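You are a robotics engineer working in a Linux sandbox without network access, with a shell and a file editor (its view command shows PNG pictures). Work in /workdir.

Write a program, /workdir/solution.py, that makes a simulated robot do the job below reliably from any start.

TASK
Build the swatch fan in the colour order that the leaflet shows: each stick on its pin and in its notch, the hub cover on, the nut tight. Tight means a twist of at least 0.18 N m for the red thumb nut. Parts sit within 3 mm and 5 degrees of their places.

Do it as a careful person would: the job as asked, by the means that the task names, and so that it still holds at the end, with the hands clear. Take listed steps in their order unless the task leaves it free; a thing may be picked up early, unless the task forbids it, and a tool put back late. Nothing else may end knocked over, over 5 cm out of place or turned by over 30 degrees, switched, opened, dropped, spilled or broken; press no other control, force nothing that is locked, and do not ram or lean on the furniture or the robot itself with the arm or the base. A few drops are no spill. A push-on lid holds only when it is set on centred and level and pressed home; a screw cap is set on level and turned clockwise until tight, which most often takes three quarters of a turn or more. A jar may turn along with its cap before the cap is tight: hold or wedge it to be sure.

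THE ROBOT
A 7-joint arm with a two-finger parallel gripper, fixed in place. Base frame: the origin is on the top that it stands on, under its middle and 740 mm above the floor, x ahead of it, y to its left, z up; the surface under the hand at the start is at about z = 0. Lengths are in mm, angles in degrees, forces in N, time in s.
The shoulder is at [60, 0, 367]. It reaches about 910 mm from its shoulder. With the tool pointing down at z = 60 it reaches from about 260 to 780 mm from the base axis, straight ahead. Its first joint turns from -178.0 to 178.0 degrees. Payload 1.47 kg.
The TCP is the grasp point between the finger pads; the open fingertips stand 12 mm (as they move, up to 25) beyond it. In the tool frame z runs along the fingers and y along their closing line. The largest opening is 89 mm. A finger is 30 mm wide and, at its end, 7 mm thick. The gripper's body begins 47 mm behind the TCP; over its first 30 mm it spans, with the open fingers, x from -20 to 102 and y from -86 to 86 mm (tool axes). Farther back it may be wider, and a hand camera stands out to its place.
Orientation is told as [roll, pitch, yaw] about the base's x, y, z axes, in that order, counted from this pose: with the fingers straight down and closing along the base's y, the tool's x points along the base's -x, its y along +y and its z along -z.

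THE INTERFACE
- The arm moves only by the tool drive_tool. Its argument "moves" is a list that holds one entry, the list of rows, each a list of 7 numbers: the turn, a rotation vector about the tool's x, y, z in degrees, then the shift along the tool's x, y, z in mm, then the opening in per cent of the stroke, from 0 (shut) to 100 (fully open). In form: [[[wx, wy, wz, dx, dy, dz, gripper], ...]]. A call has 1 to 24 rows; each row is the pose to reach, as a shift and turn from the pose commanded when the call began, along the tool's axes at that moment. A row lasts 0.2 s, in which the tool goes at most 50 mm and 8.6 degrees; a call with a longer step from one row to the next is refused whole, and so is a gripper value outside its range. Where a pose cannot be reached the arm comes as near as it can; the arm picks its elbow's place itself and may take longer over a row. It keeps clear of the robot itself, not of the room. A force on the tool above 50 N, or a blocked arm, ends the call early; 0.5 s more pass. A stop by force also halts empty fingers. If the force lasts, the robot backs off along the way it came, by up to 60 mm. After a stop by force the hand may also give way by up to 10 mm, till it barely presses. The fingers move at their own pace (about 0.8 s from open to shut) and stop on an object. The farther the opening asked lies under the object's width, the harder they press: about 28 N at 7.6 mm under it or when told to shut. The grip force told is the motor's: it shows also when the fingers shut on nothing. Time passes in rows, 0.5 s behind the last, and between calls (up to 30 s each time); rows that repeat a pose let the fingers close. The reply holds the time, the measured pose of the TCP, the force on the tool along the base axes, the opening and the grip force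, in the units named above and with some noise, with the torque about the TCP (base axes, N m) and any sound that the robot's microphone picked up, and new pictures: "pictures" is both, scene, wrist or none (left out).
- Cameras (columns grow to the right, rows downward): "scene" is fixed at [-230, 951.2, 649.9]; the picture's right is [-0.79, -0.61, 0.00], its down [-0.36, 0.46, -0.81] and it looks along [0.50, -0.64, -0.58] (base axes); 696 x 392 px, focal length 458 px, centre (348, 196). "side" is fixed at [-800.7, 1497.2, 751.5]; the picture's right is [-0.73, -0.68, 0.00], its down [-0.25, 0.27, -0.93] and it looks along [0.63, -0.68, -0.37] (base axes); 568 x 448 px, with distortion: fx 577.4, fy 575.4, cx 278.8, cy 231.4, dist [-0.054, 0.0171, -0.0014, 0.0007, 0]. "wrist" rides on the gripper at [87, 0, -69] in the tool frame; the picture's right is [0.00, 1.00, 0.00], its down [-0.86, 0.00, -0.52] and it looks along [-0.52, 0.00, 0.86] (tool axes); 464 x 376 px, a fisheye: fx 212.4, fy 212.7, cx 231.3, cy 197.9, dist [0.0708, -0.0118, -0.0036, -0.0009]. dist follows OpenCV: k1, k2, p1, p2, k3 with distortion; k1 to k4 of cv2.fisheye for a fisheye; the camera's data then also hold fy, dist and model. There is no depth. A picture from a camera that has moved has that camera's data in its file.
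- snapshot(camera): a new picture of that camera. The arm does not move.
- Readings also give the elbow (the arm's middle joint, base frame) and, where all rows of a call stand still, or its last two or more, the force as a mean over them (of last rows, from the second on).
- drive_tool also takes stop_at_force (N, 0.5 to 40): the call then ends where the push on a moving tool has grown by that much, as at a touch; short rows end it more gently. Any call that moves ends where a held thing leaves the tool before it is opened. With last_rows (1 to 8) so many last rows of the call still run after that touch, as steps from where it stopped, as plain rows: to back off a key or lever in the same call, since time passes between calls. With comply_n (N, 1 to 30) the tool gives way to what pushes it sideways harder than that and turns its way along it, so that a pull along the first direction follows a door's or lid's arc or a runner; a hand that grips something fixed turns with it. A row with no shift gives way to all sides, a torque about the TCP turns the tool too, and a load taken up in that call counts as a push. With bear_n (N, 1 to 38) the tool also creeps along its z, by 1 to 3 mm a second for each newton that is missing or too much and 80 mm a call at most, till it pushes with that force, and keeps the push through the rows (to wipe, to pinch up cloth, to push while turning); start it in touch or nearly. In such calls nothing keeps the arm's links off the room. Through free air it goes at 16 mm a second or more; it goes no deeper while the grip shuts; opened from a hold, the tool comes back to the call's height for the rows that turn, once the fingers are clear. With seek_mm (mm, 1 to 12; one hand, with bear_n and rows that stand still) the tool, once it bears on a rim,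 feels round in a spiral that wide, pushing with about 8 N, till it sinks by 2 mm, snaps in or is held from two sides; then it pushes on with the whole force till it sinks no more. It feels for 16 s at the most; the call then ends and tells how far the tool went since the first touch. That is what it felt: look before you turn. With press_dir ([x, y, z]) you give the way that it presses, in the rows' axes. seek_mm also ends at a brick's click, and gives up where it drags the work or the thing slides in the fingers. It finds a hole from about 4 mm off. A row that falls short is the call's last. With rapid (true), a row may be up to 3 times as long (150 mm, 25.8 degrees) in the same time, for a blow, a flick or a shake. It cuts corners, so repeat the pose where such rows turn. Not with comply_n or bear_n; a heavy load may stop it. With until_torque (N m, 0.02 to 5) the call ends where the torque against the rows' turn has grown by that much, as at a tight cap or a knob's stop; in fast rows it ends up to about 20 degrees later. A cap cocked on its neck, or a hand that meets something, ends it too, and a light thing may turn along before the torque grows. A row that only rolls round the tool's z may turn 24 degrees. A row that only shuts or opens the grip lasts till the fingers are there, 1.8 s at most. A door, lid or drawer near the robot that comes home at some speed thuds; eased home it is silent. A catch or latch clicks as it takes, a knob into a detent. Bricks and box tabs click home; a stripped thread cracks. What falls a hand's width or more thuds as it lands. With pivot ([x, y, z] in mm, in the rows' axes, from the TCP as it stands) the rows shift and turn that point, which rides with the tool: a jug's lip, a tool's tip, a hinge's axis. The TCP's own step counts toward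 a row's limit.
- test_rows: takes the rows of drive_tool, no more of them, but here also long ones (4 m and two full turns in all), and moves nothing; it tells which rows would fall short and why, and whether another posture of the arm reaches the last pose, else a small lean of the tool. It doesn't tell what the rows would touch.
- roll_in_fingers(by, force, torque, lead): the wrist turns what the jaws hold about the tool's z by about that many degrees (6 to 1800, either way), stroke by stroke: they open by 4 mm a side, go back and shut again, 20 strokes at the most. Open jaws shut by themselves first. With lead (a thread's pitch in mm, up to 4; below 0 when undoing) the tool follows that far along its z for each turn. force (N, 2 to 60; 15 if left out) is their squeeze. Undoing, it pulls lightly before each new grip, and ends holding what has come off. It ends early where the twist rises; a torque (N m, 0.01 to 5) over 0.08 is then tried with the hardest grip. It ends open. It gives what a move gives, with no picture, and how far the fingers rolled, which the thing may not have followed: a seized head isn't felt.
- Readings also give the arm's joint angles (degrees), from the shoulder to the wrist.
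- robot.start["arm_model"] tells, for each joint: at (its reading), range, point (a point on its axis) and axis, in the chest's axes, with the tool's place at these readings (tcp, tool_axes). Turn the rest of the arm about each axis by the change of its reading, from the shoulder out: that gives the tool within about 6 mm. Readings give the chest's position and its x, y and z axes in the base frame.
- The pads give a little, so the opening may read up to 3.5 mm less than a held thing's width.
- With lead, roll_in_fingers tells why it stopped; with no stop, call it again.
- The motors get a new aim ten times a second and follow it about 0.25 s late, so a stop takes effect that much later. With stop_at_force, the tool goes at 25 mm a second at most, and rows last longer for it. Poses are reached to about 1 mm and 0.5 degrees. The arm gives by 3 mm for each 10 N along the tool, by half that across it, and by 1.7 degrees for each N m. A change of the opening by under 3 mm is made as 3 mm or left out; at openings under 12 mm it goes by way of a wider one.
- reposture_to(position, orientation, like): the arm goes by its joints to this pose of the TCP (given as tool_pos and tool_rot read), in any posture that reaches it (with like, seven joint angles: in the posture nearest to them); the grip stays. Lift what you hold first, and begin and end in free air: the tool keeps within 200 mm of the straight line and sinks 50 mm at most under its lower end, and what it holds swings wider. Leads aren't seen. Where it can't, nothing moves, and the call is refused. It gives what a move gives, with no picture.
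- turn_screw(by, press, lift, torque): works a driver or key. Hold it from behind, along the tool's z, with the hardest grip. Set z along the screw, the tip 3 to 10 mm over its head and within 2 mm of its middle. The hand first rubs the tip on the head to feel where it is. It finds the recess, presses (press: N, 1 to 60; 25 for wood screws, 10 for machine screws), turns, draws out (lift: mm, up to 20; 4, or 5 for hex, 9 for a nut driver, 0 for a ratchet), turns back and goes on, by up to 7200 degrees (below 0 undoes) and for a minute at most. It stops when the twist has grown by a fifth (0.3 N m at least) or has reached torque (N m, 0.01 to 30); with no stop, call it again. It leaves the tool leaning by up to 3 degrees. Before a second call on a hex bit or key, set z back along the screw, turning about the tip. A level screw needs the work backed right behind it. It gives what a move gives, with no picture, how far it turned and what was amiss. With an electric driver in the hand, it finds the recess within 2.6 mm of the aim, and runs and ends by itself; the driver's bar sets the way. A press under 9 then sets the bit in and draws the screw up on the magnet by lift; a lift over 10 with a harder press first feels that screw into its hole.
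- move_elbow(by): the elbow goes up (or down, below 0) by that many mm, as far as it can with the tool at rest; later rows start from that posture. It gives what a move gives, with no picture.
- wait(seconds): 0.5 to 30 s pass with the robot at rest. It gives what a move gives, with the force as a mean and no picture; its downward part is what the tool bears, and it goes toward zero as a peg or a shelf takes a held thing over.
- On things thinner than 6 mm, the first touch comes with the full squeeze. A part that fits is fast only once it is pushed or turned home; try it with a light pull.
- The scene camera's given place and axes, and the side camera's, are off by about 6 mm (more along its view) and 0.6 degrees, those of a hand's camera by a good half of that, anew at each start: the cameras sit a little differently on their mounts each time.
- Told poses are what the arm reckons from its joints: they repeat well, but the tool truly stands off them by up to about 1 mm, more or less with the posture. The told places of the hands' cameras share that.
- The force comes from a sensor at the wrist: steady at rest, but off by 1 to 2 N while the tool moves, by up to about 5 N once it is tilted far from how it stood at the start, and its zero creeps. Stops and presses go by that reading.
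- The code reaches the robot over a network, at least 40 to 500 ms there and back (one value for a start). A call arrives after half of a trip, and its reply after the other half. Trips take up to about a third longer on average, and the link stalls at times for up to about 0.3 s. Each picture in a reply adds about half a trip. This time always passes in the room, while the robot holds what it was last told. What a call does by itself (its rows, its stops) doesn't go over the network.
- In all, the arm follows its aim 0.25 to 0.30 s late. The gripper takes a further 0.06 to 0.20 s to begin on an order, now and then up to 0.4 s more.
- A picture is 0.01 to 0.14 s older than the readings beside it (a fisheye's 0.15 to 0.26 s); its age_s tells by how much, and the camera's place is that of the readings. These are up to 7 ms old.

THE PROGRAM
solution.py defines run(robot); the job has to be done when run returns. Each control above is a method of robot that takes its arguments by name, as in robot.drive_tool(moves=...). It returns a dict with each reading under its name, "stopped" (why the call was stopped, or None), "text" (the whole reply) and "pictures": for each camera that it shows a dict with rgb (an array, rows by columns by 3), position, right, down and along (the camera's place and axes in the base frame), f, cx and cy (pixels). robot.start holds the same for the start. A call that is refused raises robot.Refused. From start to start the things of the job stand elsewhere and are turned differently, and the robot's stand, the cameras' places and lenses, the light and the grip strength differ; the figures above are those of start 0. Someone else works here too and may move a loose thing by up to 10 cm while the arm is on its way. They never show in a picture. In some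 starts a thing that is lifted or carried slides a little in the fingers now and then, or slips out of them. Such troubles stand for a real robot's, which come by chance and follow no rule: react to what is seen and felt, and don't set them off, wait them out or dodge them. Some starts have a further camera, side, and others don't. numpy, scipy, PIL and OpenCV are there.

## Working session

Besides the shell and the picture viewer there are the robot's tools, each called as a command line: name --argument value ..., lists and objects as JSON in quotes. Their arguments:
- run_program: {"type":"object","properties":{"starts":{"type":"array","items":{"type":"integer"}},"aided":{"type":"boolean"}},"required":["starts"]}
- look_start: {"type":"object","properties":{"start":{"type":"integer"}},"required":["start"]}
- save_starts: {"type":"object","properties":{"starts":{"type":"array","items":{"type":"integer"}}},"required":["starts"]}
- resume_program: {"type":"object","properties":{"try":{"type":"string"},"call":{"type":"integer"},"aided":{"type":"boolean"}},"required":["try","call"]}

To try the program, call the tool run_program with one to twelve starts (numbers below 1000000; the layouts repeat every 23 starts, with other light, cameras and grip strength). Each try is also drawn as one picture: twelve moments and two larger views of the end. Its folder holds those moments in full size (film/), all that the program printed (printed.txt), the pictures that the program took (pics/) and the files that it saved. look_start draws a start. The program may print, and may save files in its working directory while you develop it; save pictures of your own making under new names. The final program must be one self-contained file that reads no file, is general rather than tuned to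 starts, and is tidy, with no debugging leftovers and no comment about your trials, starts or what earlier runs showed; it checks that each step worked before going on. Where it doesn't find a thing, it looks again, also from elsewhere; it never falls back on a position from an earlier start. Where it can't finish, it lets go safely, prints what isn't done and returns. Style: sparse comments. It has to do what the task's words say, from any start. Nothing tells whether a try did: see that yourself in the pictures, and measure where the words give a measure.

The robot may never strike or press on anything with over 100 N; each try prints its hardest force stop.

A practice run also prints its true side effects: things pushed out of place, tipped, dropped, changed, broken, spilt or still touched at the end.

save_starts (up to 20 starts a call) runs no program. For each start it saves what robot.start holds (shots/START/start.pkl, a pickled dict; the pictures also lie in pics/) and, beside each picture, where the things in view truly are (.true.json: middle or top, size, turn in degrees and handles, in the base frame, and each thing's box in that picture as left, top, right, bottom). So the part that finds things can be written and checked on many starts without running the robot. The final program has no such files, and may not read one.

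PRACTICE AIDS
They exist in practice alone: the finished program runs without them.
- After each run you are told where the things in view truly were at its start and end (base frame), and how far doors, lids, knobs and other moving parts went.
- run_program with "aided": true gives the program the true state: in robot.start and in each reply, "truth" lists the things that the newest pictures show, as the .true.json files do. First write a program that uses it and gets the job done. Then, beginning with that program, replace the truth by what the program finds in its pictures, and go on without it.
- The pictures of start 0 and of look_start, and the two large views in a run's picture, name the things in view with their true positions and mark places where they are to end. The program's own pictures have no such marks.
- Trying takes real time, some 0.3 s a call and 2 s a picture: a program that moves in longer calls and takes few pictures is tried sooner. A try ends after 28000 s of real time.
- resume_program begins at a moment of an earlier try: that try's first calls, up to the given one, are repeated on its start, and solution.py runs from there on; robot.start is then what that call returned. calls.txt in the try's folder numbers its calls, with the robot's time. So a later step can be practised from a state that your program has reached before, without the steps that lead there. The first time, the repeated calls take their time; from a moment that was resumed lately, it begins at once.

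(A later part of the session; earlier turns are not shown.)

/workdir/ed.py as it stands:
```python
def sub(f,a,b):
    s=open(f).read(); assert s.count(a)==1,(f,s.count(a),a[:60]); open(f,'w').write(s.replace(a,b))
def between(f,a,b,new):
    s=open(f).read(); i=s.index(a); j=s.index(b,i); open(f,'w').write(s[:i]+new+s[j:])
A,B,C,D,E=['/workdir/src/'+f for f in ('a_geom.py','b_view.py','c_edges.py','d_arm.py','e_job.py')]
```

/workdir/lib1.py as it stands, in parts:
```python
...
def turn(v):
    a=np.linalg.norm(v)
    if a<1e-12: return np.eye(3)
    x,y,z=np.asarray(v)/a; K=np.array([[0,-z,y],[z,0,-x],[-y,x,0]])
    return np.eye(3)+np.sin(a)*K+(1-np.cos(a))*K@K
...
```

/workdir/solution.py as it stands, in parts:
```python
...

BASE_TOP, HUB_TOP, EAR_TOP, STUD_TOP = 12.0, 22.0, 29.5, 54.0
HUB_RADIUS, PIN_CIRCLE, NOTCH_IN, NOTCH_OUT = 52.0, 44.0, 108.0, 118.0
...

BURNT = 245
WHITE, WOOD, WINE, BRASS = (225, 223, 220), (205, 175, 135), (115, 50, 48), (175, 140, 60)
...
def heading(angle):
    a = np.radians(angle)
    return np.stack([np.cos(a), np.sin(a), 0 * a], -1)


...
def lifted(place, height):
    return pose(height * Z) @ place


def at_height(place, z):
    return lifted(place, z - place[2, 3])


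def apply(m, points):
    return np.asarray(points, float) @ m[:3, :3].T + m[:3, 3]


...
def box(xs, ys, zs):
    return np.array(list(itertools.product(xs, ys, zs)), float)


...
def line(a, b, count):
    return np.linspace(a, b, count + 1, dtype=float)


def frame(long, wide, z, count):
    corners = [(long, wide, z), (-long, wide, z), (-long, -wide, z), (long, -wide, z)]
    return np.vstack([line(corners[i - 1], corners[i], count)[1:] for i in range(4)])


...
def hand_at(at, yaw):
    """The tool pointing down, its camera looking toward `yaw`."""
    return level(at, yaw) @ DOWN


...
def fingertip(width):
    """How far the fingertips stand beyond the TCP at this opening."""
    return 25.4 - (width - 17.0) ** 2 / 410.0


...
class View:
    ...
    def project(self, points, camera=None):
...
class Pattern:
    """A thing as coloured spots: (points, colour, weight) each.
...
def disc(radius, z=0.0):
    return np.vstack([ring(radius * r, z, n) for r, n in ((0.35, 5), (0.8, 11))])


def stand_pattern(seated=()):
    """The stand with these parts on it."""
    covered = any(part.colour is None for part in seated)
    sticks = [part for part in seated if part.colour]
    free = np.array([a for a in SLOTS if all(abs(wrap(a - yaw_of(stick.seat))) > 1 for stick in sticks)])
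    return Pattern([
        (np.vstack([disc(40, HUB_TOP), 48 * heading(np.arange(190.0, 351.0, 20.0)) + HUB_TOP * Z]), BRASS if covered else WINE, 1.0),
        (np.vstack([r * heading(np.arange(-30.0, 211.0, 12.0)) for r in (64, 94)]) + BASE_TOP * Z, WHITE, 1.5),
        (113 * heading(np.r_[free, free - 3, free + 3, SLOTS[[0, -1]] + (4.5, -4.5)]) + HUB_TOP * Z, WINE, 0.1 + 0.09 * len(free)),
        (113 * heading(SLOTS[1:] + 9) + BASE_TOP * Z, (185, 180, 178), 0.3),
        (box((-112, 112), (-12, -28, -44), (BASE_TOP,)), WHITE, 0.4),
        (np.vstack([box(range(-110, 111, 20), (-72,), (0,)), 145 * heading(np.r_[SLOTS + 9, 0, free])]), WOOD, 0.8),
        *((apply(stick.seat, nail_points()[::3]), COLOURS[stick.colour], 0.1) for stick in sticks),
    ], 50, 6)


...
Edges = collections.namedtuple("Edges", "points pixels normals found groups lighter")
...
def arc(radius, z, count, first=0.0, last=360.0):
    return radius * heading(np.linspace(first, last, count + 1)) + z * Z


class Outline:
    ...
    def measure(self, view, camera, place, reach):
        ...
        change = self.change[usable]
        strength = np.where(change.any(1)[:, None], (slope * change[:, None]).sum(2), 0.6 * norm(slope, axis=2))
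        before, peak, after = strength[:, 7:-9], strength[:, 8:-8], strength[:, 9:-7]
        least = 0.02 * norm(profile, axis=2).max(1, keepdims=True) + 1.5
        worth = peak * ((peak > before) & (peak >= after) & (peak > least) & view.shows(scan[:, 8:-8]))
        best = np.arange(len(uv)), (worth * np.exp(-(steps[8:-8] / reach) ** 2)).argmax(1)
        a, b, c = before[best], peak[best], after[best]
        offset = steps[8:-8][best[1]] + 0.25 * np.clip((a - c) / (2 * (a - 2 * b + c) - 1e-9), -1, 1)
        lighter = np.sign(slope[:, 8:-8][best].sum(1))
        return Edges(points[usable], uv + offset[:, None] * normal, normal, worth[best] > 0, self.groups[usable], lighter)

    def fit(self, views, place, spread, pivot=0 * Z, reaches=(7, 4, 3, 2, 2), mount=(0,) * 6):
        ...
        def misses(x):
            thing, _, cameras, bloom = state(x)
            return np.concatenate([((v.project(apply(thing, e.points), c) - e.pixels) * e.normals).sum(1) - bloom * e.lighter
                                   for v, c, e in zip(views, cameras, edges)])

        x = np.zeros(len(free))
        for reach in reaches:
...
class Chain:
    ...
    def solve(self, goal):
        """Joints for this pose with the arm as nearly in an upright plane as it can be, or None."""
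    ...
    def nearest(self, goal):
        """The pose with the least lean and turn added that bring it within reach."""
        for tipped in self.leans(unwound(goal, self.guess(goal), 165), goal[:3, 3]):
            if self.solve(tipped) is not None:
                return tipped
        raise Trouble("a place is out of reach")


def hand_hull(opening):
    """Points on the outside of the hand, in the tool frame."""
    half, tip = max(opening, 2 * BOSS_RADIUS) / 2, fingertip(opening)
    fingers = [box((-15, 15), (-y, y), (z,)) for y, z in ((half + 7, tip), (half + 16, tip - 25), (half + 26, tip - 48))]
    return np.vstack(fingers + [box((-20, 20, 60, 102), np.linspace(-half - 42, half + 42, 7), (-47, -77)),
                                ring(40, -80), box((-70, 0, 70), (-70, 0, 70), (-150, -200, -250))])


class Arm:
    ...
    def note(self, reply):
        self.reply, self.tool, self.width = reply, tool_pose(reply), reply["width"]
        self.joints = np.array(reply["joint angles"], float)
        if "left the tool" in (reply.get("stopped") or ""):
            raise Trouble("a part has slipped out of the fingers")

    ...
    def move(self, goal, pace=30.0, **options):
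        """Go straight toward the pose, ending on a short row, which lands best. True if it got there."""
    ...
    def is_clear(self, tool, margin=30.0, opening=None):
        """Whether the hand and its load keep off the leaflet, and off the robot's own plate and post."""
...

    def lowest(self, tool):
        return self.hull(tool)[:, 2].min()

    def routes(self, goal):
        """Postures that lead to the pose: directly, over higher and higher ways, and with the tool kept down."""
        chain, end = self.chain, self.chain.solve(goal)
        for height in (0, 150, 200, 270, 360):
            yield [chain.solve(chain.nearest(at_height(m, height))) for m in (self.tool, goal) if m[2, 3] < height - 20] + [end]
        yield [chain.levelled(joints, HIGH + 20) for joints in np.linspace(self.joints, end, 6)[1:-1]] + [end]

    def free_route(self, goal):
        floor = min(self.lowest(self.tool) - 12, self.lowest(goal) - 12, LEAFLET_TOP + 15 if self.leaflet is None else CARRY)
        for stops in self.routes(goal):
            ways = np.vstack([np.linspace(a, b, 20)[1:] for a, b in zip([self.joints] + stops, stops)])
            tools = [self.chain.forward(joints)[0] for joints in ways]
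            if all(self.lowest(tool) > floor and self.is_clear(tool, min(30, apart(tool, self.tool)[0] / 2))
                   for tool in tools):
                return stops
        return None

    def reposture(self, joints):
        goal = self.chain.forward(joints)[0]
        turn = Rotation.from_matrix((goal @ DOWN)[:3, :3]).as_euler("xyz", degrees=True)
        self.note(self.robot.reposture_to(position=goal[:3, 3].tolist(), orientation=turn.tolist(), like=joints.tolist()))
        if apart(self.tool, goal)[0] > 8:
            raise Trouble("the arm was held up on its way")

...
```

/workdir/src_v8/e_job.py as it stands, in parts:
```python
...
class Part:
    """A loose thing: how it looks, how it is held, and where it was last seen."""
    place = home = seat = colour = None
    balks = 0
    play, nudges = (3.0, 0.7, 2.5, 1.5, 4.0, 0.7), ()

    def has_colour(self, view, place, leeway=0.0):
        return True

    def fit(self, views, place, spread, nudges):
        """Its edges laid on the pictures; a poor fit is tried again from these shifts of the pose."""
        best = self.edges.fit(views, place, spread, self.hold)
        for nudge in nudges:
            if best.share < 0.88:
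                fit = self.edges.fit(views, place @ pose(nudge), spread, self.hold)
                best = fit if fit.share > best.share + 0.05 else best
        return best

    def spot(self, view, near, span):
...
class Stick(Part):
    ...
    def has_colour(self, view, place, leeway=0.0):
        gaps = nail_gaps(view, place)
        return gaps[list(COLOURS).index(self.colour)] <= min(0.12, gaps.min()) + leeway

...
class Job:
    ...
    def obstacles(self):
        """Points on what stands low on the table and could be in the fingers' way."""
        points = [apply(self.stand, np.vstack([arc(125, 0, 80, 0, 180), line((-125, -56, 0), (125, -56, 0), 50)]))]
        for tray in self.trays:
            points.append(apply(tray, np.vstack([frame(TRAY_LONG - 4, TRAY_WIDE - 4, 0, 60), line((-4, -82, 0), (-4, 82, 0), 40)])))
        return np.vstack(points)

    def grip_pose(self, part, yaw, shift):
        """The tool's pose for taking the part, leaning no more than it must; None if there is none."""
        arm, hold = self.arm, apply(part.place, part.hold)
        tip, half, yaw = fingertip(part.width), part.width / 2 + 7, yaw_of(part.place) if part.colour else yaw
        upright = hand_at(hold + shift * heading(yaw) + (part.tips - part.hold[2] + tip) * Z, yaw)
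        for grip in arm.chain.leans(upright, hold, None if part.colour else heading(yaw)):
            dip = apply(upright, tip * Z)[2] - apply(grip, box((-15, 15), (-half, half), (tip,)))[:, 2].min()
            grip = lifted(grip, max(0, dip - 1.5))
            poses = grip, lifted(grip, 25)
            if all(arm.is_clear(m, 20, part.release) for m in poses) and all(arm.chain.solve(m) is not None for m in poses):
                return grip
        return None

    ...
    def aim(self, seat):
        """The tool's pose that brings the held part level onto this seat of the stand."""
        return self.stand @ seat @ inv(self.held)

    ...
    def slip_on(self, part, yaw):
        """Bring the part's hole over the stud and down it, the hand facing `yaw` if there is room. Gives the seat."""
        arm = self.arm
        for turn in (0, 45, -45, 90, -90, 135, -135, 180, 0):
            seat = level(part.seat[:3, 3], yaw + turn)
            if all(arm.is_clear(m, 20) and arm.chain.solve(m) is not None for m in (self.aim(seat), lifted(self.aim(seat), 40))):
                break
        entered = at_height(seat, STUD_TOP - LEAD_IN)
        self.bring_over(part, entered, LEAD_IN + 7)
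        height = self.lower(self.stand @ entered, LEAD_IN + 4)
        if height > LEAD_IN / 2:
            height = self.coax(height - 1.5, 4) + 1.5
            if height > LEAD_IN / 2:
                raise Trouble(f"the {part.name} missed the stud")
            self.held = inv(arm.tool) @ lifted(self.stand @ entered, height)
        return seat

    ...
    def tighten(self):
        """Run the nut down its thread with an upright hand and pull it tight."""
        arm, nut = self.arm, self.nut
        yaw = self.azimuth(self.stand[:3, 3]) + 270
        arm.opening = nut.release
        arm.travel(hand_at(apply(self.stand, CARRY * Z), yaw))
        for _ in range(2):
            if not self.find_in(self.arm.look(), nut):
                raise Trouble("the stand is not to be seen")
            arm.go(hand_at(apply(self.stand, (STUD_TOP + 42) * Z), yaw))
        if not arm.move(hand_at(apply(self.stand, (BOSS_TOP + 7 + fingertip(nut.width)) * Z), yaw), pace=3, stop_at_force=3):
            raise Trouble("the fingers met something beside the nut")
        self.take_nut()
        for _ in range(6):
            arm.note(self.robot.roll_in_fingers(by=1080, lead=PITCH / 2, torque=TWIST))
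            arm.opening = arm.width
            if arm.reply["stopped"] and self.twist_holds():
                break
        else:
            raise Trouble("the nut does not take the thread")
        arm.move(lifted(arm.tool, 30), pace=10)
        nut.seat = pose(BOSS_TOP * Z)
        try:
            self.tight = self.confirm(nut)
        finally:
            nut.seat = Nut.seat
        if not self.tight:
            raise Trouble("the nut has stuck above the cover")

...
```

```bash
cd /workdir; python - <<'P'
from ed import *
between(A,"BASE_TOP, HUB_TOP, EAR_TOP","BURNT = 245",'''# The parts' sizes
BASE_TOP, HUB_TOP, EAR_TOP, STUD_TOP = 12.0, 22.0, 29.5, 54.0
PIN_CIRCLE, NOTCH_IN, NOTCH_OUT = 44.0, 108.0, 118.0
SLOTS = 171.0 - 18.0 * np.arange(10)
STICK_THICK, STICK_HALF = 4.0, 5.35
NAIL_X = [85.0, 88.0, 92.0, 100.0, 106.0, 111.0, 116.0, 121.0]
NAIL_HALF = [6.0, 8.3, 9.0, 9.1, 8.6, 7.0, 4.0, 0.0]
TRAY_LONG, TRAY_WIDE, TRAY_FLOOR, RAIL_TOP = 130.0, 100.0, 4.0, 14.0
COVER_RADIUS, COVER_HEIGHT, BOSS_RADIUS = 50.0, 16.0, 14.0
BOSS_TOP = HUB_TOP + STICK_THICK + COVER_HEIGHT
NUT_RADIUS, NUT_HEIGHT, LEAD_IN, PITCH = 12.7, 14.0, 6.0, 1.0
LEAFLET_LEAN, LEAFLET_TOP = 30.0, 265.0

# The nut's twist in N m: what counts as tight, and what is aimed at
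TIGHT, TWIST = 0.18, 0.26

# The robot: working heights, the grip's scale, its own plate and post, the joint ranges used
HIGH, MIDWAY, CARRY, OVER = 320.0, 170.0, 108.0, 92.0
MM_PER_CENT = 0.888
PLATE, POST = np.array([(-138.0, -142.0, -50.0), (138.0, 216.0, 100.0)]), (-95.0, 165.0)
EASY_POSTURES = np.array([(-180, -35, -35, 30, -70, -180, -180), (180, 180, 35, 168, 70, 180, 180)])

''')
sub(B,'''    return Pattern([
        (np.vstack([disc(40, HUB_TOP), 48 * heading(np.arange(190.0, 351.0, 20.0)) + HUB_TOP * Z]), BRASS if covered else WINE, 1.0),
''','''    hub = np.vstack([disc(40), 48 * heading(np.arange(190.0, 351.0, 20.0))])
    notches = 113 * heading(np.r_[free, free - 3, free + 3, SLOTS[[0, -1]] + (4.5, -4.5)])
    return Pattern([
        (hub + HUB_TOP * Z, BRASS if covered else WINE, 1.0),
''')
sub(B,"(113 * heading(np.r_[free, free - 3, free + 3, SLOTS[[0, -1]] + (4.5, -4.5)]) + HUB_TOP * Z, WINE,","(notches + HUB_TOP * Z, WINE,")
sub(C,'''        lighter = np.sign(slope[:, 8:-8][best].sum(1))
        return Edges(points[usable], uv + offset[:, None] * normal, normal, worth[best] > 0, self.groups[usable], lighter)
''','''        pixels, lighter = uv + offset[:, None] * normal, np.sign(slope[:, 8:-8][best].sum(1))
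        return Edges(points[usable], pixels, normal, worth[best] > 0, self.groups[usable], lighter)
''')
sub(C,'''            return np.concatenate([((v.project(apply(thing, e.points), c) - e.pixels) * e.normals).sum(1) - bloom * e.lighter
                                   for v, c, e in zip(views, cameras, edges)])
''','''            return np.concatenate([
                ((v.project(apply(thing, e.points), c) - e.pixels) * e.normals).sum(1) - bloom * e.lighter
                for v, c, e in zip(views, cameras, edges)])
''')
sub(D,'''    fingers = [box((-15, 15), (-y, y), (z,)) for y, z in ((half + 7, tip), (half + 16, tip - 25), (half + 26, tip - 48))]
''','''    fingers = [box((-15, 15), (-half - y, half + y), (tip - z,)) for y, z in ((7, 0), (16, 25), (26, 48))]
''')
sub(D,'''            yield [chain.solve(chain.nearest(at_height(m, height))) for m in (self.tool, goal) if m[2, 3] < height - 20] + [end]
''','''            raised = [at_height(m, height) for m in (self.tool, goal) if m[2, 3] < height - 20]
            yield [chain.solve(chain.nearest(m)) for m in raised] + [end]
''')
sub(D,'''        floor = min(self.lowest(self.tool) - 12, self.lowest(goal) - 12, LEAFLET_TOP + 15 if self.leaflet is None else CARRY)
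''','''        safe = LEAFLET_TOP + 15 if self.leaflet is None else CARRY
        floor = min(self.lowest(self.tool) - 12, self.lowest(goal) - 12, safe)
''')
sub(D,'''        self.note(self.robot.reposture_to(position=goal[:3, 3].tolist(), orientation=turn.tolist(), like=joints.tolist()))
''','''        self.note(self.robot.reposture_to(
            position=goal[:3, 3].tolist(), orientation=turn.tolist(), like=joints.tolist()))
''')
sub(D,'''    def lowest(self, tool):''','''    def can_reach(self, grip, above, opening=None):
        """Whether the tool has room and reach in this pose and that far above it."""
        poses = grip, lifted(grip, above)
        return all(self.is_clear(m, 20, opening) and self.chain.solve(m) is not None for m in poses)

    def lowest(self, tool):''')
between(E,"        points = [apply(self.stand, np.vstack([arc(125","    def grip_pose",'''        base = np.vstack([arc(125, 0, 80, 0, 180), line((-125, -56, 0), (125, -56, 0), 50)])
        rim_and_rail = np.vstack([frame(TRAY_LONG - 4, TRAY_WIDE - 4, 0, 60), line((-4, -82, 0), (-4, 82, 0), 40)])
        return np.vstack([apply(self.stand, base), *(apply(tray, rim_and_rail) for tray in self.trays)])

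''')
sub(E,'''            poses = grip, lifted(grip, 25)
            if all(arm.is_clear(m, 20, part.release) for m in poses) and all(arm.chain.solve(m) is not None for m in poses):
''','''            if arm.can_reach(grip, 25, part.release):
''')
sub(E,'''            if all(arm.is_clear(m, 20) and arm.chain.solve(m) is not None for m in (self.aim(seat), lifted(self.aim(seat), 40))):
''','''            if arm.can_reach(self.aim(seat), 40):
''')
sub(E,'''        if not arm.move(hand_at(apply(self.stand, (BOSS_TOP + 7 + fingertip(nut.width)) * Z), yaw), pace=3, stop_at_force=3):
''','''        around = hand_at(apply(self.stand, (BOSS_TOP + 7 + fingertip(nut.width)) * Z), yaw)
        if not arm.move(around, pace=3, stop_at_force=3):
''')
between(E,'''    """A loose thing: how it looks''',"    def has_colour(self, view, place, leeway=0.0):\n        return True",'''    """A loose thing: how it looks, how it is held, and where it was last seen.

    `hold` is the point between the fingers and `tips` the height of their ends, in its own frame.
    `levels` are the heights at which it may lie. `spread` and `play` bound the fit of its pose,
    lying and held. `balks` counts the picks that failed in a row.
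    """
    place = home = seat = colour = None
    play, nudges, balks = (3.0, 0.7, 2.5, 1.5, 4.0, 0.7), (), 0

''')
P
./mk.sh src/e_job.py; awk 'length>120{print FILENAME": "FNR}' solution.py; python -c "import solution"; sed -n 1,55p solution.py; cat -s solution.py | wc -l; grep -n -i "trial\|start [0-9]\|debug\|earlier" solution.py
```

```text
"""Build the swatch fan: read the leaflet, set the ten sticks, then the cover and the nut.

Lengths are in mm and angles in degrees. A pose is a 4 x 4 matrix.
"""
import collections
import contextlib
import copy
import itertools

import cv2
import numpy as np
from scipy.ndimage import gaussian_filter1d, maximum_filter
from scipy.optimize import linear_sum_assignment
from scipy.spatial.transform import Rotation

inv, norm = np.linalg.inv, np.linalg.norm
X, Y, Z = np.eye(3)

# The parts' sizes
BASE_TOP, HUB_TOP, EAR_TOP, STUD_TOP = 12.0, 22.0, 29.5, 54.0
PIN_CIRCLE, NOTCH_IN, NOTCH_OUT = 44.0, 108.0, 118.0
SLOTS = 171.0 - 18.0 * np.arange(10)
STICK_THICK, STICK_HALF = 4.0, 5.35
NAIL_X = [85.0, 88.0, 92.0, 100.0, 106.0, 111.0, 116.0, 121.0]
NAIL_HALF = [6.0, 8.3, 9.0, 9.1, 8.6, 7.0, 4.0, 0.0]
TRAY_LONG, TRAY_WIDE, TRAY_FLOOR, RAIL_TOP = 130.0, 100.0, 4.0, 14.0
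COVER_RADIUS, COVER_HEIGHT, BOSS_RADIUS = 50.0, 16.0, 14.0
BOSS_TOP = HUB_TOP + STICK_THICK + COVER_HEIGHT
NUT_RADIUS, NUT_HEIGHT, LEAD_IN, PITCH = 12.7, 14.0, 6.0, 1.0
LEAFLET_LEAN, LEAFLET_TOP = 30.0, 265.0

# The nut's twist in N m: what counts as tight, and what is aimed at
TIGHT, TWIST = 0.18, 0.26

# The robot: working heights, the grip's scale, its own plate and post, the joint ranges used
HIGH, MIDWAY, CARRY, OVER = 320.0, 170.0, 108.0, 92.0
MM_PER_CENT = 0.888
PLATE, POST = np.array([(-138.0, -142.0, -50.0), (138.0, 216.0, 100.0)]), (-95.0, 165.0)
EASY_POSTURES = np.array([(-180, -35, -35, 30, -70, -180, -180), (180, 180, 35, 168, 70, 180, 180)])

BURNT = 245
WHITE, WOOD, WINE, BRASS = (225, 223, 220), (205, 175, 135), (115, 50, 48), (175, 140, 60)
COLOURS = {
    "red": (193, 46, 52), "orange": (225, 133, 58), "yellow": (220, 198, 57),
    "green": (84, 169, 81), "teal": (43, 183, 190), "blue": (67, 93, 189),
    "purple": (128, 66, 170), "pink": (232, 146, 186), "brown": (119, 77, 58),
    "black": (50, 50, 49),
}


class Trouble(Exception):
    """A step did not work out."""


# ---------------------------------------------------------------- geometry
1446
```

```bash
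cd /workdir; cp -r src src_v9; cp solution.py good_v3.py
```

```text
(no output)
```

run_program --starts '[1012,1019,1021,1022,1023,1025,1026,1027,1029,1031,1032,1033]'

```text
start 1012: the program ran to its end; ended at 812 s after 302 calls; force stops 0; side effects: none; picture: runs/033_start1012/film.png
truly, at the start (base frame, mm): swatch stand middle [186.0, 333.0, 27.0], turned -17.0 degrees; blue swatch stick middle [323.0, 688.0, 17.0], turned -3.0 degrees; red swatch stick middle [321.0, 654.0, 17.0], turned -3.0 degrees; black swatch stick middle [319.0, 620.0, 17.0], turned -3.0 degrees; yellow swatch stick middle [317.0, 586.0, 17.0], turned -3.0 degrees; pink swatch stick middle [315.0, 552.0, 17.0], turned -3.0 degrees; hub cover middle [201.0, 626.0, 12.0], turned -93.0 degrees; green swatch stick middle [306.0, 149.0, 17.0], turned 1.0 degrees; brown swatch stick middle [306.0, 115.0, 17.0], turned 1.0 degrees; orange swatch stick middle [306.0, 81.0, 17.0], turned 1.0 degrees; purple swatch stick middle [307.0, 47.0, 17.0], turned 1.0 degrees; teal swatch stick middle [307.0, 13.0, 17.0], turned 1.0 degrees; red thumb nut middle [360.0, 218.0, 7.0], turned -10.0 degrees; swatch fan leaflet middle [550.0, 202.0, 133.0], turned -91.0 degrees; grey swatch tray middle [263.0, 81.0, 9.0], turned -89.0 degrees
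truly, at the end (base frame, mm): swatch stand middle [185.0, 332.0, 27.0], turned -17.0 degrees; blue swatch stick middle [219.0, 390.0, 25.0], turned 64.0 degrees; red swatch stick middle [84.0, 343.0, 25.0], turned 154.0 degrees; black swatch stick middle [275.0, 285.0, 25.0], turned -8.0 degrees; yellow swatch stick middle [128.0, 389.0, 25.0], turned 118.0 degrees; pink swatch stick middle [264.0, 347.0, 25.0], turned 28.0 degrees; hub cover middle [176.0, 300.0, 34.0], turned 63.0 degrees; green swatch stick middle [157.0, 399.0, 25.0], turned 100.0 degrees; brown swatch stick middle [275.0, 317.0, 25.0], turned 10.0 degrees; orange swatch stick middle [102.0, 369.0, 25.0], turned 136.0 degrees; purple swatch stick middle [245.0, 373.0, 25.0], turned 46.0 degrees; teal swatch stick middle [189.0, 400.0, 25.0], turned 82.0 degrees; red thumb nut middle [175.0, 299.0, 49.0], turned -12.0 degrees; grey swatch tray middle [263.0, 81.0, 9.0], turned -89.0 degrees; swatch fan leaflet middle [550.0, 202.0, 133.0], turned -91.0 degrees; white swatch tray middle [276.0, 622.0, 9.0], turned -93.0 degrees
The fan is built and the nut is tight.

start 1019: the program ran to its end; ended at 771 s after 301 calls; force stops 0; side effects: none; picture: runs/033_start1019/film.png
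truly, at the start (base frame, mm): swatch stand middle [473.0, 153.0, 27.0], turned 147.0 degrees; blue swatch stick middle [747.0, 357.0, 17.0], turned -41.0 degrees; red swatch stick middle [724.0, 332.0, 17.0], turned -41.0 degrees; black swatch stick middle [702.0, 306.0, 17.0], turned -41.0 degrees; yellow swatch stick middle [679.0, 281.0, 17.0], turned -41.0 degrees; pink swatch stick middle [657.0, 255.0, 17.0], turned -41.0 degrees; hub cover middle [613.0, 385.0, 12.0], turned -131.0 degrees; green swatch stick middle [366.0, 6.0, 17.0], turned -46.0 degrees; brown swatch stick middle [341.0, -18.0, 17.0], turned -46.0 degrees; orange swatch stick middle [317.0, -42.0, 17.0], turned -46.0 degrees; purple swatch stick middle [293.0, -66.0, 17.0], turned -46.0 degrees; teal swatch stick middle [269.0, -89.0, 17.0], turned -46.0 degrees; red thumb nut middle [264.0, 84.0, 11.0], turned 113.0 degrees; swatch fan leaflet middle [595.0, -151.0, 133.0], turned -137.0 degrees; grey swatch tray middle [287.0, -11.0, 9.0], turned -136.0 degrees
truly, at the end (base frame, mm): swatch stand middle [473.0, 153.0, 27.0], turned 147.0 degrees; blue swatch stick middle [425.0, 107.0, 25.0], turned -132.0 degrees; red swatch stick middle [568.0, 115.0, 25.0], turned -42.0 degrees; black swatch stick middle [400.0, 223.0, 25.0], turned 156.0 degrees; yellow swatch stick middle [514.0, 83.0, 25.0], turned -78.0 degrees; pink swatch stick middle [393.0, 161.0, 25.0], turned -168.0 degrees; hub cover middle [492.0, 182.0, 34.0], turned -123.0 degrees; green swatch stick middle [482.0, 81.0, 25.0], turned -96.0 degrees; brown swatch stick middle [391.0, 192.0, 25.0], turned 174.0 degrees; orange swatch stick middle [543.0, 94.0, 25.0], turned -60.0 degrees; purple swatch stick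 middle [405.0, 131.0, 25.0], turned -150.0 degrees; teal swatch stick middle [451.0, 89.0, 25.0], turned -114.0 degrees; red thumb nut middle [492.0, 182.0, 49.0], turned 100.0 degrees; white swatch tray middle [669.0, 335.0, 9.0], turned -131.0 degrees; grey swatch tray middle [287.0, -11.0, 9.0], turned -136.0 degrees; swatch fan leaflet middle [595.0, -151.0, 133.0], turned -137.0 degrees
The fan is built and the nut is tight.

start 1021: the program ran to its end; ended at 813 s after 300 calls; force stops 0; side effects: none; picture: runs/033_start1021/film.png
truly, at the start (base frame, mm): swatch stand middle [416.0, 145.0, 27.0], turned -40.0 degrees; blue swatch stick middle [748.0, 283.0, 17.0], turned -52.0 degrees; red swatch stick middle [721.0, 262.0, 17.0], turned -52.0 degrees; black swatch stick middle [695.0, 241.0, 17.0], turned -52.0 degrees; yellow swatch stick middle [668.0, 220.0, 17.0], turned -52.0 degrees; pink swatch stick middle [641.0, 199.0, 17.0], turned -52.0 degrees; hub cover middle [622.0, 334.0, 12.0], turned -142.0 degrees; green swatch stick middle [350.0, -87.0, 17.0], turned -32.0 degrees; brown swatch stick middle [332.0, -116.0, 17.0], turned -32.0 degrees; orange swatch stick middle [314.0, -145.0, 17.0], turned -32.0 degrees; purple swatch stick middle [296.0, -173.0, 17.0], turned -32.0 degrees; teal swatch stick middle [278.0, -202.0, 17.0], turned -32.0 degrees; red thumb nut middle [214.0, -82.0, 11.0], turned -122.0 degrees; swatch fan leaflet middle [582.0, -224.0, 133.0], turned -134.0 degrees; grey swatch tray middle [277.0, -121.0, 9.0], turned -122.0 degrees
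truly, at the end (base frame, mm): swatch stand middle [414.0, 143.0, 27.0], turned -39.0 degrees; blue swatch stick middle [468.0, 184.0, 25.0], turned 42.0 degrees; red swatch stick middle [325.0, 192.0, 25.0], turned 132.0 degrees; black swatch stick middle [480.0, 65.0, 25.0], turned -30.0 degrees; yellow swatch stick middle [382.0, 217.0, 25.0], turned 96.0 degrees; pink swatch stick middle [493.0, 126.0, 25.0], turned 6.0 degrees; hub cover middle [392.0, 116.0, 34.0], turned 38.0 degrees; green swatch stick middle [414.0, 215.0, 25.0], turned 77.0 degrees; brown swatch stick middle [491.0, 95.0, 25.0], turned -12.0 degrees; orange swatch stick middle [352.0, 209.0, 25.0], turned 114.0 degrees; purple swatch stick middle [485.0, 157.0, 25.0], turned 23.0 degrees; teal swatch stick middle [443.0, 204.0, 25.0], turned 60.0 degrees; red thumb nut middle [392.0, 116.0, 49.0], turned -90.0 degrees; grey swatch tray middle [277.0, -121.0, 9.0], turned -122.0 degrees; white swatch tray middle [668.0, 275.0, 9.0], turned -142.0 degrees; swatch fan leaflet middle [582.0, -224.0, 133.0], turned -134.0 degrees
truly, parts that move: pink mailer front wall turns from 90 (shut) to 0 (open) degrees: 0 at the start, 0 to 0 on the way, 0 at the end
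The fan is built and the nut is tight.

start 1022: the program ran to its end; ended at 706 s after 304 calls; force stops 0; side effects: none; picture: runs/033_start1022/film.png
truly, at the start (base frame, mm): swatch stand middle [269.0, 335.0, 27.0], turned -159.0 degrees; blue swatch stick middle [316.0, 684.0, 17.0], turned 7.0 degrees; red swatch stick middle [321.0, 651.0, 17.0], turned 7.0 degrees; black swatch stick middle [325.0, 617.0, 17.0], turned 7.0 degrees; yellow swatch stick middle [329.0, 583.0, 17.0], turned 7.0 degrees; pink swatch stick middle [334.0, 550.0, 17.0], turned 7.0 degrees; hub cover middle [208.0, 602.0, 12.0], turned -83.0 degrees; green swatch stick middle [333.0, 156.0, 17.0], turned 0.0 degrees; brown swatch stick middle [333.0, 122.0, 17.0], turned 0.0 degrees; orange swatch stick middle [333.0, 88.0, 17.0], turned 0.0 degrees; purple swatch stick middle [333.0, 54.0, 17.0], turned 0.0 degrees; teal swatch stick middle [333.0, 20.0, 17.0], turned 0.0 degrees; red thumb nut middle [210.0, 35.0, 11.0], turned 28.0 degrees; swatch fan leaflet middle [574.0, 181.0, 133.0], turned -88.0 degrees; grey swatch tray middle [290.0, 88.0, 9.0], turned -90.0 degrees
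truly, at the end (base frame, mm): swatch stand middle [269.0, 335.0, 27.0], turned -158.0 degrees; blue swatch stick middle [279.0, 268.0, 25.0], turned -77.0 degrees; red swatch stick middle [355.0, 389.0, 25.0], turned 13.0 degrees; black swatch stick middle [170.0, 315.0, 25.0], turned -149.0 degrees; yellow swatch stick middle [350.0, 327.0, 25.0], turned -23.0 degrees; pink swatch stick middle [217.0, 274.0, 25.0], turned -113.0 degrees; hub cover middle [256.0, 367.0, 34.0], turned -67.0 degrees; green swatch stick middle [333.0, 300.0, 25.0], turned -41.0 degrees; brown swatch stick middle [190.0, 291.0, 25.0], turned -131.0 degrees; orange swatch stick middle [357.0, 358.0, 25.0], turned -5.0 degrees; purple swatch stick middle [247.0, 266.0, 25.0], turned -96.0 degrees; teal swatch stick middle [308.0, 280.0, 25.0], turned -59.0 degrees; red thumb nut middle [256.0, 367.0, 49.0], turned 59.0 degrees; white swatch tray middle [282.0, 612.0, 9.0], turned -82.0 degrees; grey swatch tray middle [290.0, 90.0, 9.0], turned -90.0 degrees; swatch fan leaflet middle [574.0, 181.0, 133.0], turned -88.0 degrees
The fan is built and the nut is tight.

start 1023: the program ran to its end; ended at 778 s after 294 calls; force stops 0; side effects: none; picture: runs/033_start1023/film.png
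truly, at the start (base frame, mm): swatch stand middle [399.0, -319.0, 27.0], turned 178.0 degrees; blue swatch stick middle [734.0, -316.0, 17.0], turned -90.0 degrees; red swatch stick middle [700.0, -316.0, 17.0], turned -90.0 degrees; black swatch stick middle [666.0, -316.0, 17.0], turned -90.0 degrees; yellow swatch stick middle [632.0, -316.0, 17.0], turned -90.0 degrees; pink swatch stick middle [598.0, -316.0, 17.0], turned -90.0 degrees; hub cover middle [667.0, -198.0, 12.0], turned 180.0 degrees; green swatch stick middle [194.0, -327.0, 17.0], turned -90.0 degrees; brown swatch stick middle [160.0, -326.0, 17.0], turned -90.0 degrees; orange swatch stick middle [126.0, -326.0, 17.0], turned -90.0 degrees; purple swatch stick middle [92.0, -326.0, 17.0], turned -90.0 degrees; teal swatch stick middle [58.0, -326.0, 17.0], turned -90.0 degrees; red thumb nut middle [70.0, -205.0, 11.0], turned 168.0 degrees; grey swatch tray middle [126.0, -283.0, 9.0], turned 180.0 degrees; swatch fan leaflet middle [225.0, -551.0, 133.0], turned 173.0 degrees
truly, at the end (base frame, mm): swatch stand middle [397.0, -318.0, 27.0], turned 178.0 degrees; blue swatch stick middle [380.0, -383.0, 25.0], turned -101.0 degrees; red swatch stick middle [498.0, -303.0, 25.0], turned -11.0 degrees; black swatch stick middle [298.0, -296.0, 25.0], turned -173.0 degrees; yellow swatch stick middle [468.0, -358.0, 25.0], turned -47.0 degrees; pink swatch stick middle [324.0, -352.0, 25.0], turned -138.0 degrees; hub cover middle [398.0, -284.0, 34.0], turned -92.0 degrees; green swatch stick middle [442.0, -375.0, 25.0], turned -65.0 degrees; brown swatch stick middle [307.0, -327.0, 25.0], turned -155.0 degrees; orange swatch stick middle [487.0, -333.0, 25.0], turned -29.0 degrees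; purple swatch stick middle [350.0, -373.0, 25.0], turned -119.0 degrees; teal swatch stick middle [411.0, -384.0, 25.0], turned -83.0 degrees; red thumb nut middle [398.0, -284.0, 49.0], turned -159.0 degrees; swatch fan leaflet middle [225.0, -551.0, 133.0], turned 173.0 degrees; white swatch tray middle [666.0, -273.0, 9.0], turned 180.0 degrees; grey swatch tray middle [126.0, -283.0, 9.0], turned 180.0 degrees
The fan is built and the nut is tight.

start 1025: the program ran to its end; ended at 751 s after 284 calls; force stops 0; side effects: none; picture: runs/033_start1025/film.png
truly, at the start (base frame, mm): swatch stand middle [343.0, -249.0, 27.0], turned -94.0 degrees; blue swatch stick middle [697.0, -328.0, 17.0], turned -89.0 degrees; red swatch stick middle [663.0, -329.0, 17.0], turned -89.0 degrees; black swatch stick middle [629.0, -330.0, 17.0], turned -89.0 degrees; yellow swatch stick middle [595.0, -330.0, 17.0], turned -89.0 degrees; pink swatch stick middle [561.0, -331.0, 17.0], turned -89.0 degrees; hub cover middle [626.0, -211.0, 12.0], turned -179.0 degrees; green swatch stick middle [143.0, -303.0, 17.0], turned -74.0 degrees; brown swatch stick middle [111.0, -313.0, 17.0], turned -74.0 degrees; orange swatch stick middle [78.0, -323.0, 17.0], turned -74.0 degrees; purple swatch stick middle [46.0, -332.0, 17.0], turned -74.0 degrees; teal swatch stick middle [13.0, -342.0, 17.0], turned -74.0 degrees; red thumb nut middle [5.0, -231.0, 11.0], turned 31.0 degrees; swatch fan leaflet middle [282.0, -549.0, 133.0], turned -179.0 degrees; white swatch tray middle [628.0, -286.0, 9.0], turned -179.0 degrees; grey swatch tray middle [66.0, -281.0, 9.0], turned -164.0 degrees
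truly, at the end (base frame, mm): swatch stand middle [342.0, -248.0, 27.0], turned -94.0 degrees; blue swatch stick middle [407.0, -269.0, 25.0], turned -13.0 degrees; red swatch stick middle [331.0, -147.0, 25.0], turned 77.0 degrees; black swatch stick middle [317.0, -347.0, 25.0], turned -85.0 degrees; yellow swatch stick middle [385.0, -180.0, 25.0], turned 41.0 degrees; pink swatch stick middle [375.0, -322.0, 25.0], turned -49.0 degrees; hub cover middle [308.0, -247.0, 34.0], turned -3.0 degrees; green swatch stick middle [401.0, -206.0, 25.0], turned 23.0 degrees; brown swatch stick middle [348.0, -339.0, 25.0], turned -67.0 degrees; orange swatch stick middle [360.0, -159.0, 25.0], turned 59.0 degrees; purple swatch stick middle [395.0, -298.0, 25.0], turned -31.0 degrees; teal swatch stick middle [409.0, -238.0, 25.0], turned 4.0 degrees; red thumb nut middle [308.0, -246.0, 49.0], turned 69.0 degrees; swatch fan leaflet middle [282.0, -549.0, 133.0], turned -179.0 degrees; grey swatch tray middle [66.0, -281.0, 9.0], turned -164.0 degrees; white swatch tray middle [628.0, -286.0, 9.0], turned -179.0 degrees
The fan is built and the nut is tight.

start 1026: the program ran to its end; ended at 778 s after 307 calls; force stops 0; side effects: none; picture: runs/033_start1026/film.png
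truly, at the start (base frame, mm): swatch stand middle [391.0, 199.0, 27.0], turned -55.0 degrees; blue swatch stick middle [752.0, 351.0, 17.0], turned -50.0 degrees; red swatch stick middle [726.0, 329.0, 17.0], turned -50.0 degrees; black swatch stick middle [700.0, 307.0, 17.0], turned -50.0 degrees; yellow swatch stick middle [674.0, 285.0, 17.0], turned -50.0 degrees; pink swatch stick middle [648.0, 263.0, 17.0], turned -50.0 degrees; hub cover middle [624.0, 397.0, 12.0], turned -140.0 degrees; green swatch stick middle [365.0, -11.0, 17.0], turned -42.0 degrees; brown swatch stick middle [343.0, -36.0, 17.0], turned -42.0 degrees; orange swatch stick middle [320.0, -61.0, 17.0], turned -42.0 degrees; purple swatch stick middle [297.0, -86.0, 17.0], turned -42.0 degrees; teal swatch stick middle [274.0, -111.0, 17.0], turned -42.0 degrees; red thumb nut middle [290.0, 48.0, 11.0], turned 139.0 degrees; white swatch tray middle [672.0, 340.0, 9.0], turned -140.0 degrees
truly, at the end (base frame, mm): swatch stand middle [386.0, 197.0, 27.0], turned -53.0 degrees; blue swatch stick middle [448.0, 224.0, 25.0], turned 28.0 degrees; red swatch stick middle [311.0, 266.0, 25.0], turned 118.0 degrees; black swatch stick middle [431.0, 106.0, 25.0], turned -44.0 degrees; yellow swatch stick middle [373.0, 277.0, 25.0], turned 82.0 degrees; pink swatch stick middle [459.0, 162.0, 25.0], turned -8.0 degrees; hub cover middle [359.0, 176.0, 34.0], turned 22.0 degrees; green swatch stick middle [403.0, 267.0, 25.0], turned 64.0 degrees; brown swatch stick middle [450.0, 132.0, 25.0], turned -26.0 degrees; orange swatch stick middle [341.0, 276.0, 25.0], turned 100.0 degrees; purple swatch stick middle [459.0, 193.0, 25.0], turned 9.0 degrees; teal swatch stick middle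 [429.0, 248.0, 25.0], turned 46.0 degrees; red thumb nut middle [359.0, 176.0, 49.0], turned 141.0 degrees; grey swatch tray middle [288.0, -32.0, 9.0], turned -132.0 degrees; swatch fan leaflet middle [500.0, -183.0, 133.0], turned -137.0 degrees; white swatch tray middle [672.0, 340.0, 9.0], turned -140.0 degrees
The fan is built and the nut is tight.

start 1027: the program ran to its end; ended at 653 s after 298 calls; force stops 0; side effects: none; picture: runs/033_start1027/film.png
truly, at the start (base frame, mm): swatch stand middle [231.0, 351.0, 27.0], turned -95.0 degrees; blue swatch stick middle [330.0, 693.0, 17.0], turned 1.0 degrees; red swatch stick middle [331.0, 659.0, 17.0], turned 1.0 degrees; black swatch stick middle [332.0, 625.0, 17.0], turned 1.0 degrees; yellow swatch stick middle [332.0, 591.0, 17.0], turned 1.0 degrees; pink swatch stick middle [333.0, 557.0, 17.0], turned 1.0 degrees; hub cover middle [213.0, 623.0, 12.0], turned -89.0 degrees; green swatch stick middle [313.0, 153.0, 17.0], turned -1.0 degrees; brown swatch stick middle [312.0, 119.0, 17.0], turned -1.0 degrees; orange swatch stick middle [312.0, 85.0, 17.0], turned -1.0 degrees; purple swatch stick middle [312.0, 51.0, 17.0], turned -1.0 degrees; teal swatch stick middle [311.0, 17.0, 17.0], turned -1.0 degrees; red thumb nut middle [196.0, 139.0, 11.0], turned -110.0 degrees
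truly, at the end (base frame, mm): swatch stand middle [230.0, 352.0, 27.0], turned -95.0 degrees; blue swatch stick middle [294.0, 330.0, 25.0], turned -14.0 degrees; red swatch stick middle [221.0, 453.0, 25.0], turned 76.0 degrees; black swatch stick middle [202.0, 254.0, 25.0], turned -87.0 degrees; yellow swatch stick middle [274.0, 420.0, 25.0], turned 40.0 degrees; pink swatch stick middle [261.0, 277.0, 25.0], turned -50.0 degrees; hub cover middle [196.0, 356.0, 34.0], turned -5.0 degrees; green swatch stick middle [290.0, 393.0, 25.0], turned 22.0 degrees; brown swatch stick middle [234.0, 261.0, 25.0], turned -68.0 degrees; orange swatch stick middle [250.0, 441.0, 25.0], turned 58.0 degrees; purple swatch stick middle [282.0, 301.0, 25.0], turned -32.0 degrees; teal swatch stick middle [297.0, 362.0, 25.0], turned 4.0 degrees; red thumb nut middle [196.0, 355.0, 49.0], turned -86.0 degrees; grey swatch tray middle [269.0, 85.0, 9.0], turned -91.0 degrees; white swatch tray middle [288.0, 624.0, 9.0], turned -89.0 degrees; swatch fan leaflet middle [568.0, 178.0, 133.0], turned -93.0 degrees
The fan is built and the nut is tight.

start 1029: the program ran to its end; ended at 689 s after 288 calls; force stops 0; side effects: none; picture: runs/033_start1029/film.png
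truly, at the start (base frame, mm): swatch stand middle [442.0, 55.0, 27.0], turned 142.0 degrees; blue swatch stick middle [700.0, 257.0, 17.0], turned -49.0 degrees; red swatch stick middle [675.0, 234.0, 17.0], turned -49.0 degrees; black swatch stick middle [649.0, 212.0, 17.0], turned -49.0 degrees; yellow swatch stick middle [623.0, 190.0, 17.0], turned -49.0 degrees; pink swatch stick middle [597.0, 168.0, 17.0], turned -49.0 degrees; hub cover middle [572.0, 302.0, 12.0], turned -139.0 degrees; green swatch stick middle [341.0, -117.0, 17.0], turned -54.0 degrees; brown swatch stick middle [314.0, -137.0, 17.0], turned -54.0 degrees; orange swatch stick middle [286.0, -157.0, 17.0], turned -54.0 degrees; purple swatch stick middle [259.0, -177.0, 17.0], turned -54.0 degrees; teal swatch stick middle [231.0, -196.0, 17.0], turned -54.0 degrees; red thumb nut middle [173.0, -118.0, 11.0], turned -67.0 degrees; white swatch tray middle [620.0, 245.0, 9.0], turned -139.0 degrees
truly, at the end (base frame, mm): swatch stand middle [442.0, 55.0, 27.0], turned 143.0 degrees; blue swatch stick middle [390.0, 12.0, 25.0], turned -136.0 degrees; red swatch stick middle [533.0, 9.0, 25.0], turned -46.0 degrees; black swatch stick middle [374.0, 130.0, 25.0], turned 152.0 degrees; yellow swatch stick middle [477.0, -18.0, 25.0], turned -82.0 degrees; pink swatch stick middle [362.0, 68.0, 25.0], turned -172.0 degrees; hub cover middle [464.0, 82.0, 34.0], turned -138.0 degrees; green swatch stick middle [445.0, -18.0, 25.0], turned -100.0 degrees; brown swatch stick middle [363.0, 100.0, 25.0], turned 170.0 degrees; orange swatch stick middle [507.0, -9.0, 25.0], turned -64.0 degrees; purple swatch stick middle [372.0, 38.0, 25.0], turned -154.0 degrees; teal swatch stick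 middle [415.0, -7.0, 25.0], turned -119.0 degrees; red thumb nut middle [463.0, 82.0, 49.0], turned -108.0 degrees; white swatch tray middle [621.0, 245.0, 9.0], turned -139.0 degrees; swatch fan leaflet middle [565.0, -223.0, 133.0], turned -141.0 degrees; grey swatch tray middle [261.0, -121.0, 9.0], turned -144.0 degrees
The fan is built and the nut is tight.

start 1031: the program ran to its end; ended at 736 s after 300 calls; force stops 0; side effects: none; picture: runs/033_start1031/film.png
truly, at the start (base frame, mm): swatch stand middle [176.0, 401.0, 27.0], turned 24.0 degrees; blue swatch stick middle [320.0, 737.0, 17.0], turned -1.0 degrees; red swatch stick middle [319.0, 703.0, 17.0], turned -1.0 degrees; black swatch stick middle [318.0, 669.0, 17.0], turned -1.0 degrees; yellow swatch stick middle [318.0, 635.0, 17.0], turned -1.0 degrees; pink swatch stick middle [317.0, 601.0, 17.0], turned -1.0 degrees; hub cover middle [200.0, 671.0, 12.0], turned -91.0 degrees; green swatch stick middle [319.0, 208.0, 17.0], turned -1.0 degrees; brown swatch stick middle [318.0, 174.0, 17.0], turned -1.0 degrees; orange swatch stick middle [318.0, 140.0, 17.0], turned -1.0 degrees; purple swatch stick middle [317.0, 106.0, 17.0], turned -1.0 degrees; teal swatch stick middle [317.0, 72.0, 17.0], turned -1.0 degrees; red thumb nut middle [224.0, 225.0, 11.0], turned 81.0 degrees
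truly, at the end (base frame, mm): swatch stand middle [177.0, 401.0, 27.0], turned 23.0 degrees; blue swatch stick middle [165.0, 468.0, 25.0], turned 104.0 degrees; red swatch stick middle [92.0, 344.0, 25.0], turned -166.0 degrees; black swatch stick middle [276.0, 424.0, 25.0], turned 32.0 degrees; yellow swatch stick middle [96.0, 407.0, 25.0], turned 158.0 degrees; pink swatch stick middle [227.0, 464.0, 25.0], turned 68.0 degrees; hub cover middle [190.0, 370.0, 34.0], turned 105.0 degrees; green swatch stick middle [112.0, 434.0, 25.0], turned 140.0 degrees; brown swatch stick middle [254.0, 448.0, 25.0], turned 50.0 degrees; orange swatch stick middle [89.0, 376.0, 25.0], turned 176.0 degrees; purple swatch stick middle [196.0, 471.0, 25.0], turned 86.0 degrees; teal swatch stick middle [136.0, 455.0, 25.0], turned 122.0 degrees; red thumb nut middle [190.0, 370.0, 49.0], turned 54.0 degrees; grey swatch tray middle [275.0, 141.0, 9.0], turned -91.0 degrees; white swatch tray middle [275.0, 669.0, 9.0], turned -91.0 degrees; swatch fan leaflet middle [543.0, 277.0, 133.0], turned -91.0 degrees
The fan is built and the nut is tight.

start 1032: the program ran to its end; ended at 684 s after 308 calls; force stops 0; side effects: none; picture: runs/033_start1032/film.png
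truly, at the start (base frame, mm): swatch stand middle [224.0, 360.0, 27.0], turned -92.0 degrees; blue swatch stick middle [337.0, 677.0, 17.0], turned 1.0 degrees; red swatch stick middle [338.0, 643.0, 17.0], turned 1.0 degrees; black swatch stick middle [338.0, 609.0, 17.0], turned 1.0 degrees; yellow swatch stick middle [339.0, 575.0, 17.0], turned 1.0 degrees; pink swatch stick middle [339.0, 541.0, 17.0], turned 1.0 degrees; hub cover middle [220.0, 606.0, 12.0], turned -89.0 degrees; green swatch stick middle [311.0, 139.0, 17.0], turned -1.0 degrees; brown swatch stick middle [311.0, 105.0, 17.0], turned -1.0 degrees; orange swatch stick middle [310.0, 71.0, 17.0], turned -1.0 degrees; purple swatch stick middle [309.0, 37.0, 17.0], turned -1.0 degrees; teal swatch stick middle [309.0, 4.0, 17.0], turned -1.0 degrees; red thumb nut middle [366.0, 208.0, 7.0], turned 12.0 degrees; swatch fan leaflet middle [540.0, 250.0, 133.0], turned -92.0 degrees; white swatch tray middle [295.0, 608.0, 9.0], turned -89.0 degrees; grey swatch tray middle [267.0, 72.0, 9.0], turned -91.0 degrees
truly, at the end (base frame, mm): swatch stand middle [222.0, 357.0, 27.0], turned -93.0 degrees; blue swatch stick middle [287.0, 338.0, 25.0], turned -12.0 degrees; red swatch stick middle [209.0, 458.0, 25.0], turned 78.0 degrees; black swatch stick middle [198.0, 258.0, 25.0], turned -84.0 degrees; yellow swatch stick middle [263.0, 427.0, 25.0], turned 42.0 degrees; pink swatch stick middle [256.0, 284.0, 25.0], turned -48.0 degrees; hub cover middle [188.0, 359.0, 34.0], turned -6.0 degrees; green swatch stick middle [280.0, 400.0, 25.0], turned 24.0 degrees; brown swatch stick middle [229.0, 266.0, 25.0], turned -66.0 degrees; orange swatch stick middle [238.0, 447.0, 25.0],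 turned 60.0 degrees; purple swatch stick middle [276.0, 308.0, 25.0], turned -30.0 degrees; teal swatch stick middle [289.0, 370.0, 25.0], turned 6.0 degrees; red thumb nut middle [188.0, 359.0, 49.0], turned 0.0 degrees; white swatch tray middle [295.0, 607.0, 9.0], turned -89.0 degrees; grey swatch tray middle [267.0, 72.0, 9.0], turned -91.0 degrees; swatch fan leaflet middle [540.0, 250.0, 133.0], turned -92.0 degrees
The fan is built and the nut is tight.

start 1033: the program ran to its end; ended at 670 s after 296 calls; force stops 0; side effects: none; picture: runs/033_start1033/film.png
truly, at the start (base frame, mm): swatch stand middle [214.0, 405.0, 27.0], turned -97.0 degrees; blue swatch stick middle [327.0, 735.0, 17.0], turned -6.0 degrees; red swatch stick middle [324.0, 701.0, 17.0], turned -6.0 degrees; black swatch stick middle [320.0, 667.0, 17.0], turned -6.0 degrees; yellow swatch stick middle [317.0, 633.0, 17.0], turned -6.0 degrees; pink swatch stick middle [313.0, 599.0, 17.0], turned -6.0 degrees; hub cover middle [203.0, 679.0, 12.0], turned -96.0 degrees; green swatch stick middle [319.0, 209.0, 17.0], turned 1.0 degrees; brown swatch stick middle [320.0, 175.0, 17.0], turned 1.0 degrees; orange swatch stick middle [321.0, 141.0, 17.0], turned 1.0 degrees; purple swatch stick middle [321.0, 107.0, 17.0], turned 1.0 degrees; teal swatch stick middle [322.0, 73.0, 17.0], turned 1.0 degrees; red thumb nut middle [221.0, 206.0, 11.0], turned 129.0 degrees
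truly, at the end (base frame, mm): swatch stand middle [213.0, 403.0, 27.0], turned -97.0 degrees; blue swatch stick middle [276.0, 379.0, 25.0], turned -16.0 degrees; red swatch stick middle [208.0, 505.0, 25.0], turned 74.0 degrees; black swatch stick middle [182.0, 307.0, 25.0], turned -89.0 degrees; yellow swatch stick middle [260.0, 470.0, 25.0], turned 38.0 degrees; pink swatch stick middle [241.0, 328.0, 25.0], turned -52.0 degrees; hub cover middle [179.0, 408.0, 34.0], turned -21.0 degrees; green swatch stick middle [275.0, 442.0, 25.0], turned 20.0 degrees; brown swatch stick middle [214.0, 312.0, 25.0], turned -70.0 degrees; orange swatch stick middle [236.0, 491.0, 25.0], turned 56.0 degrees; purple swatch stick middle [263.0, 350.0, 25.0], turned -35.0 degrees; teal swatch stick middle [280.0, 411.0, 25.0], turned 2.0 degrees; red thumb nut middle [179.0, 408.0, 49.0], turned 132.0 degrees; white swatch tray middle [277.0, 671.0, 9.0], turned -96.0 degrees; grey swatch tray middle [277.0, 140.0, 9.0], turned -89.0 degrees; swatch fan leaflet middle [563.0, 301.0, 133.0], turned -85.0 degrees
The fan is built and the nut is tight.
```

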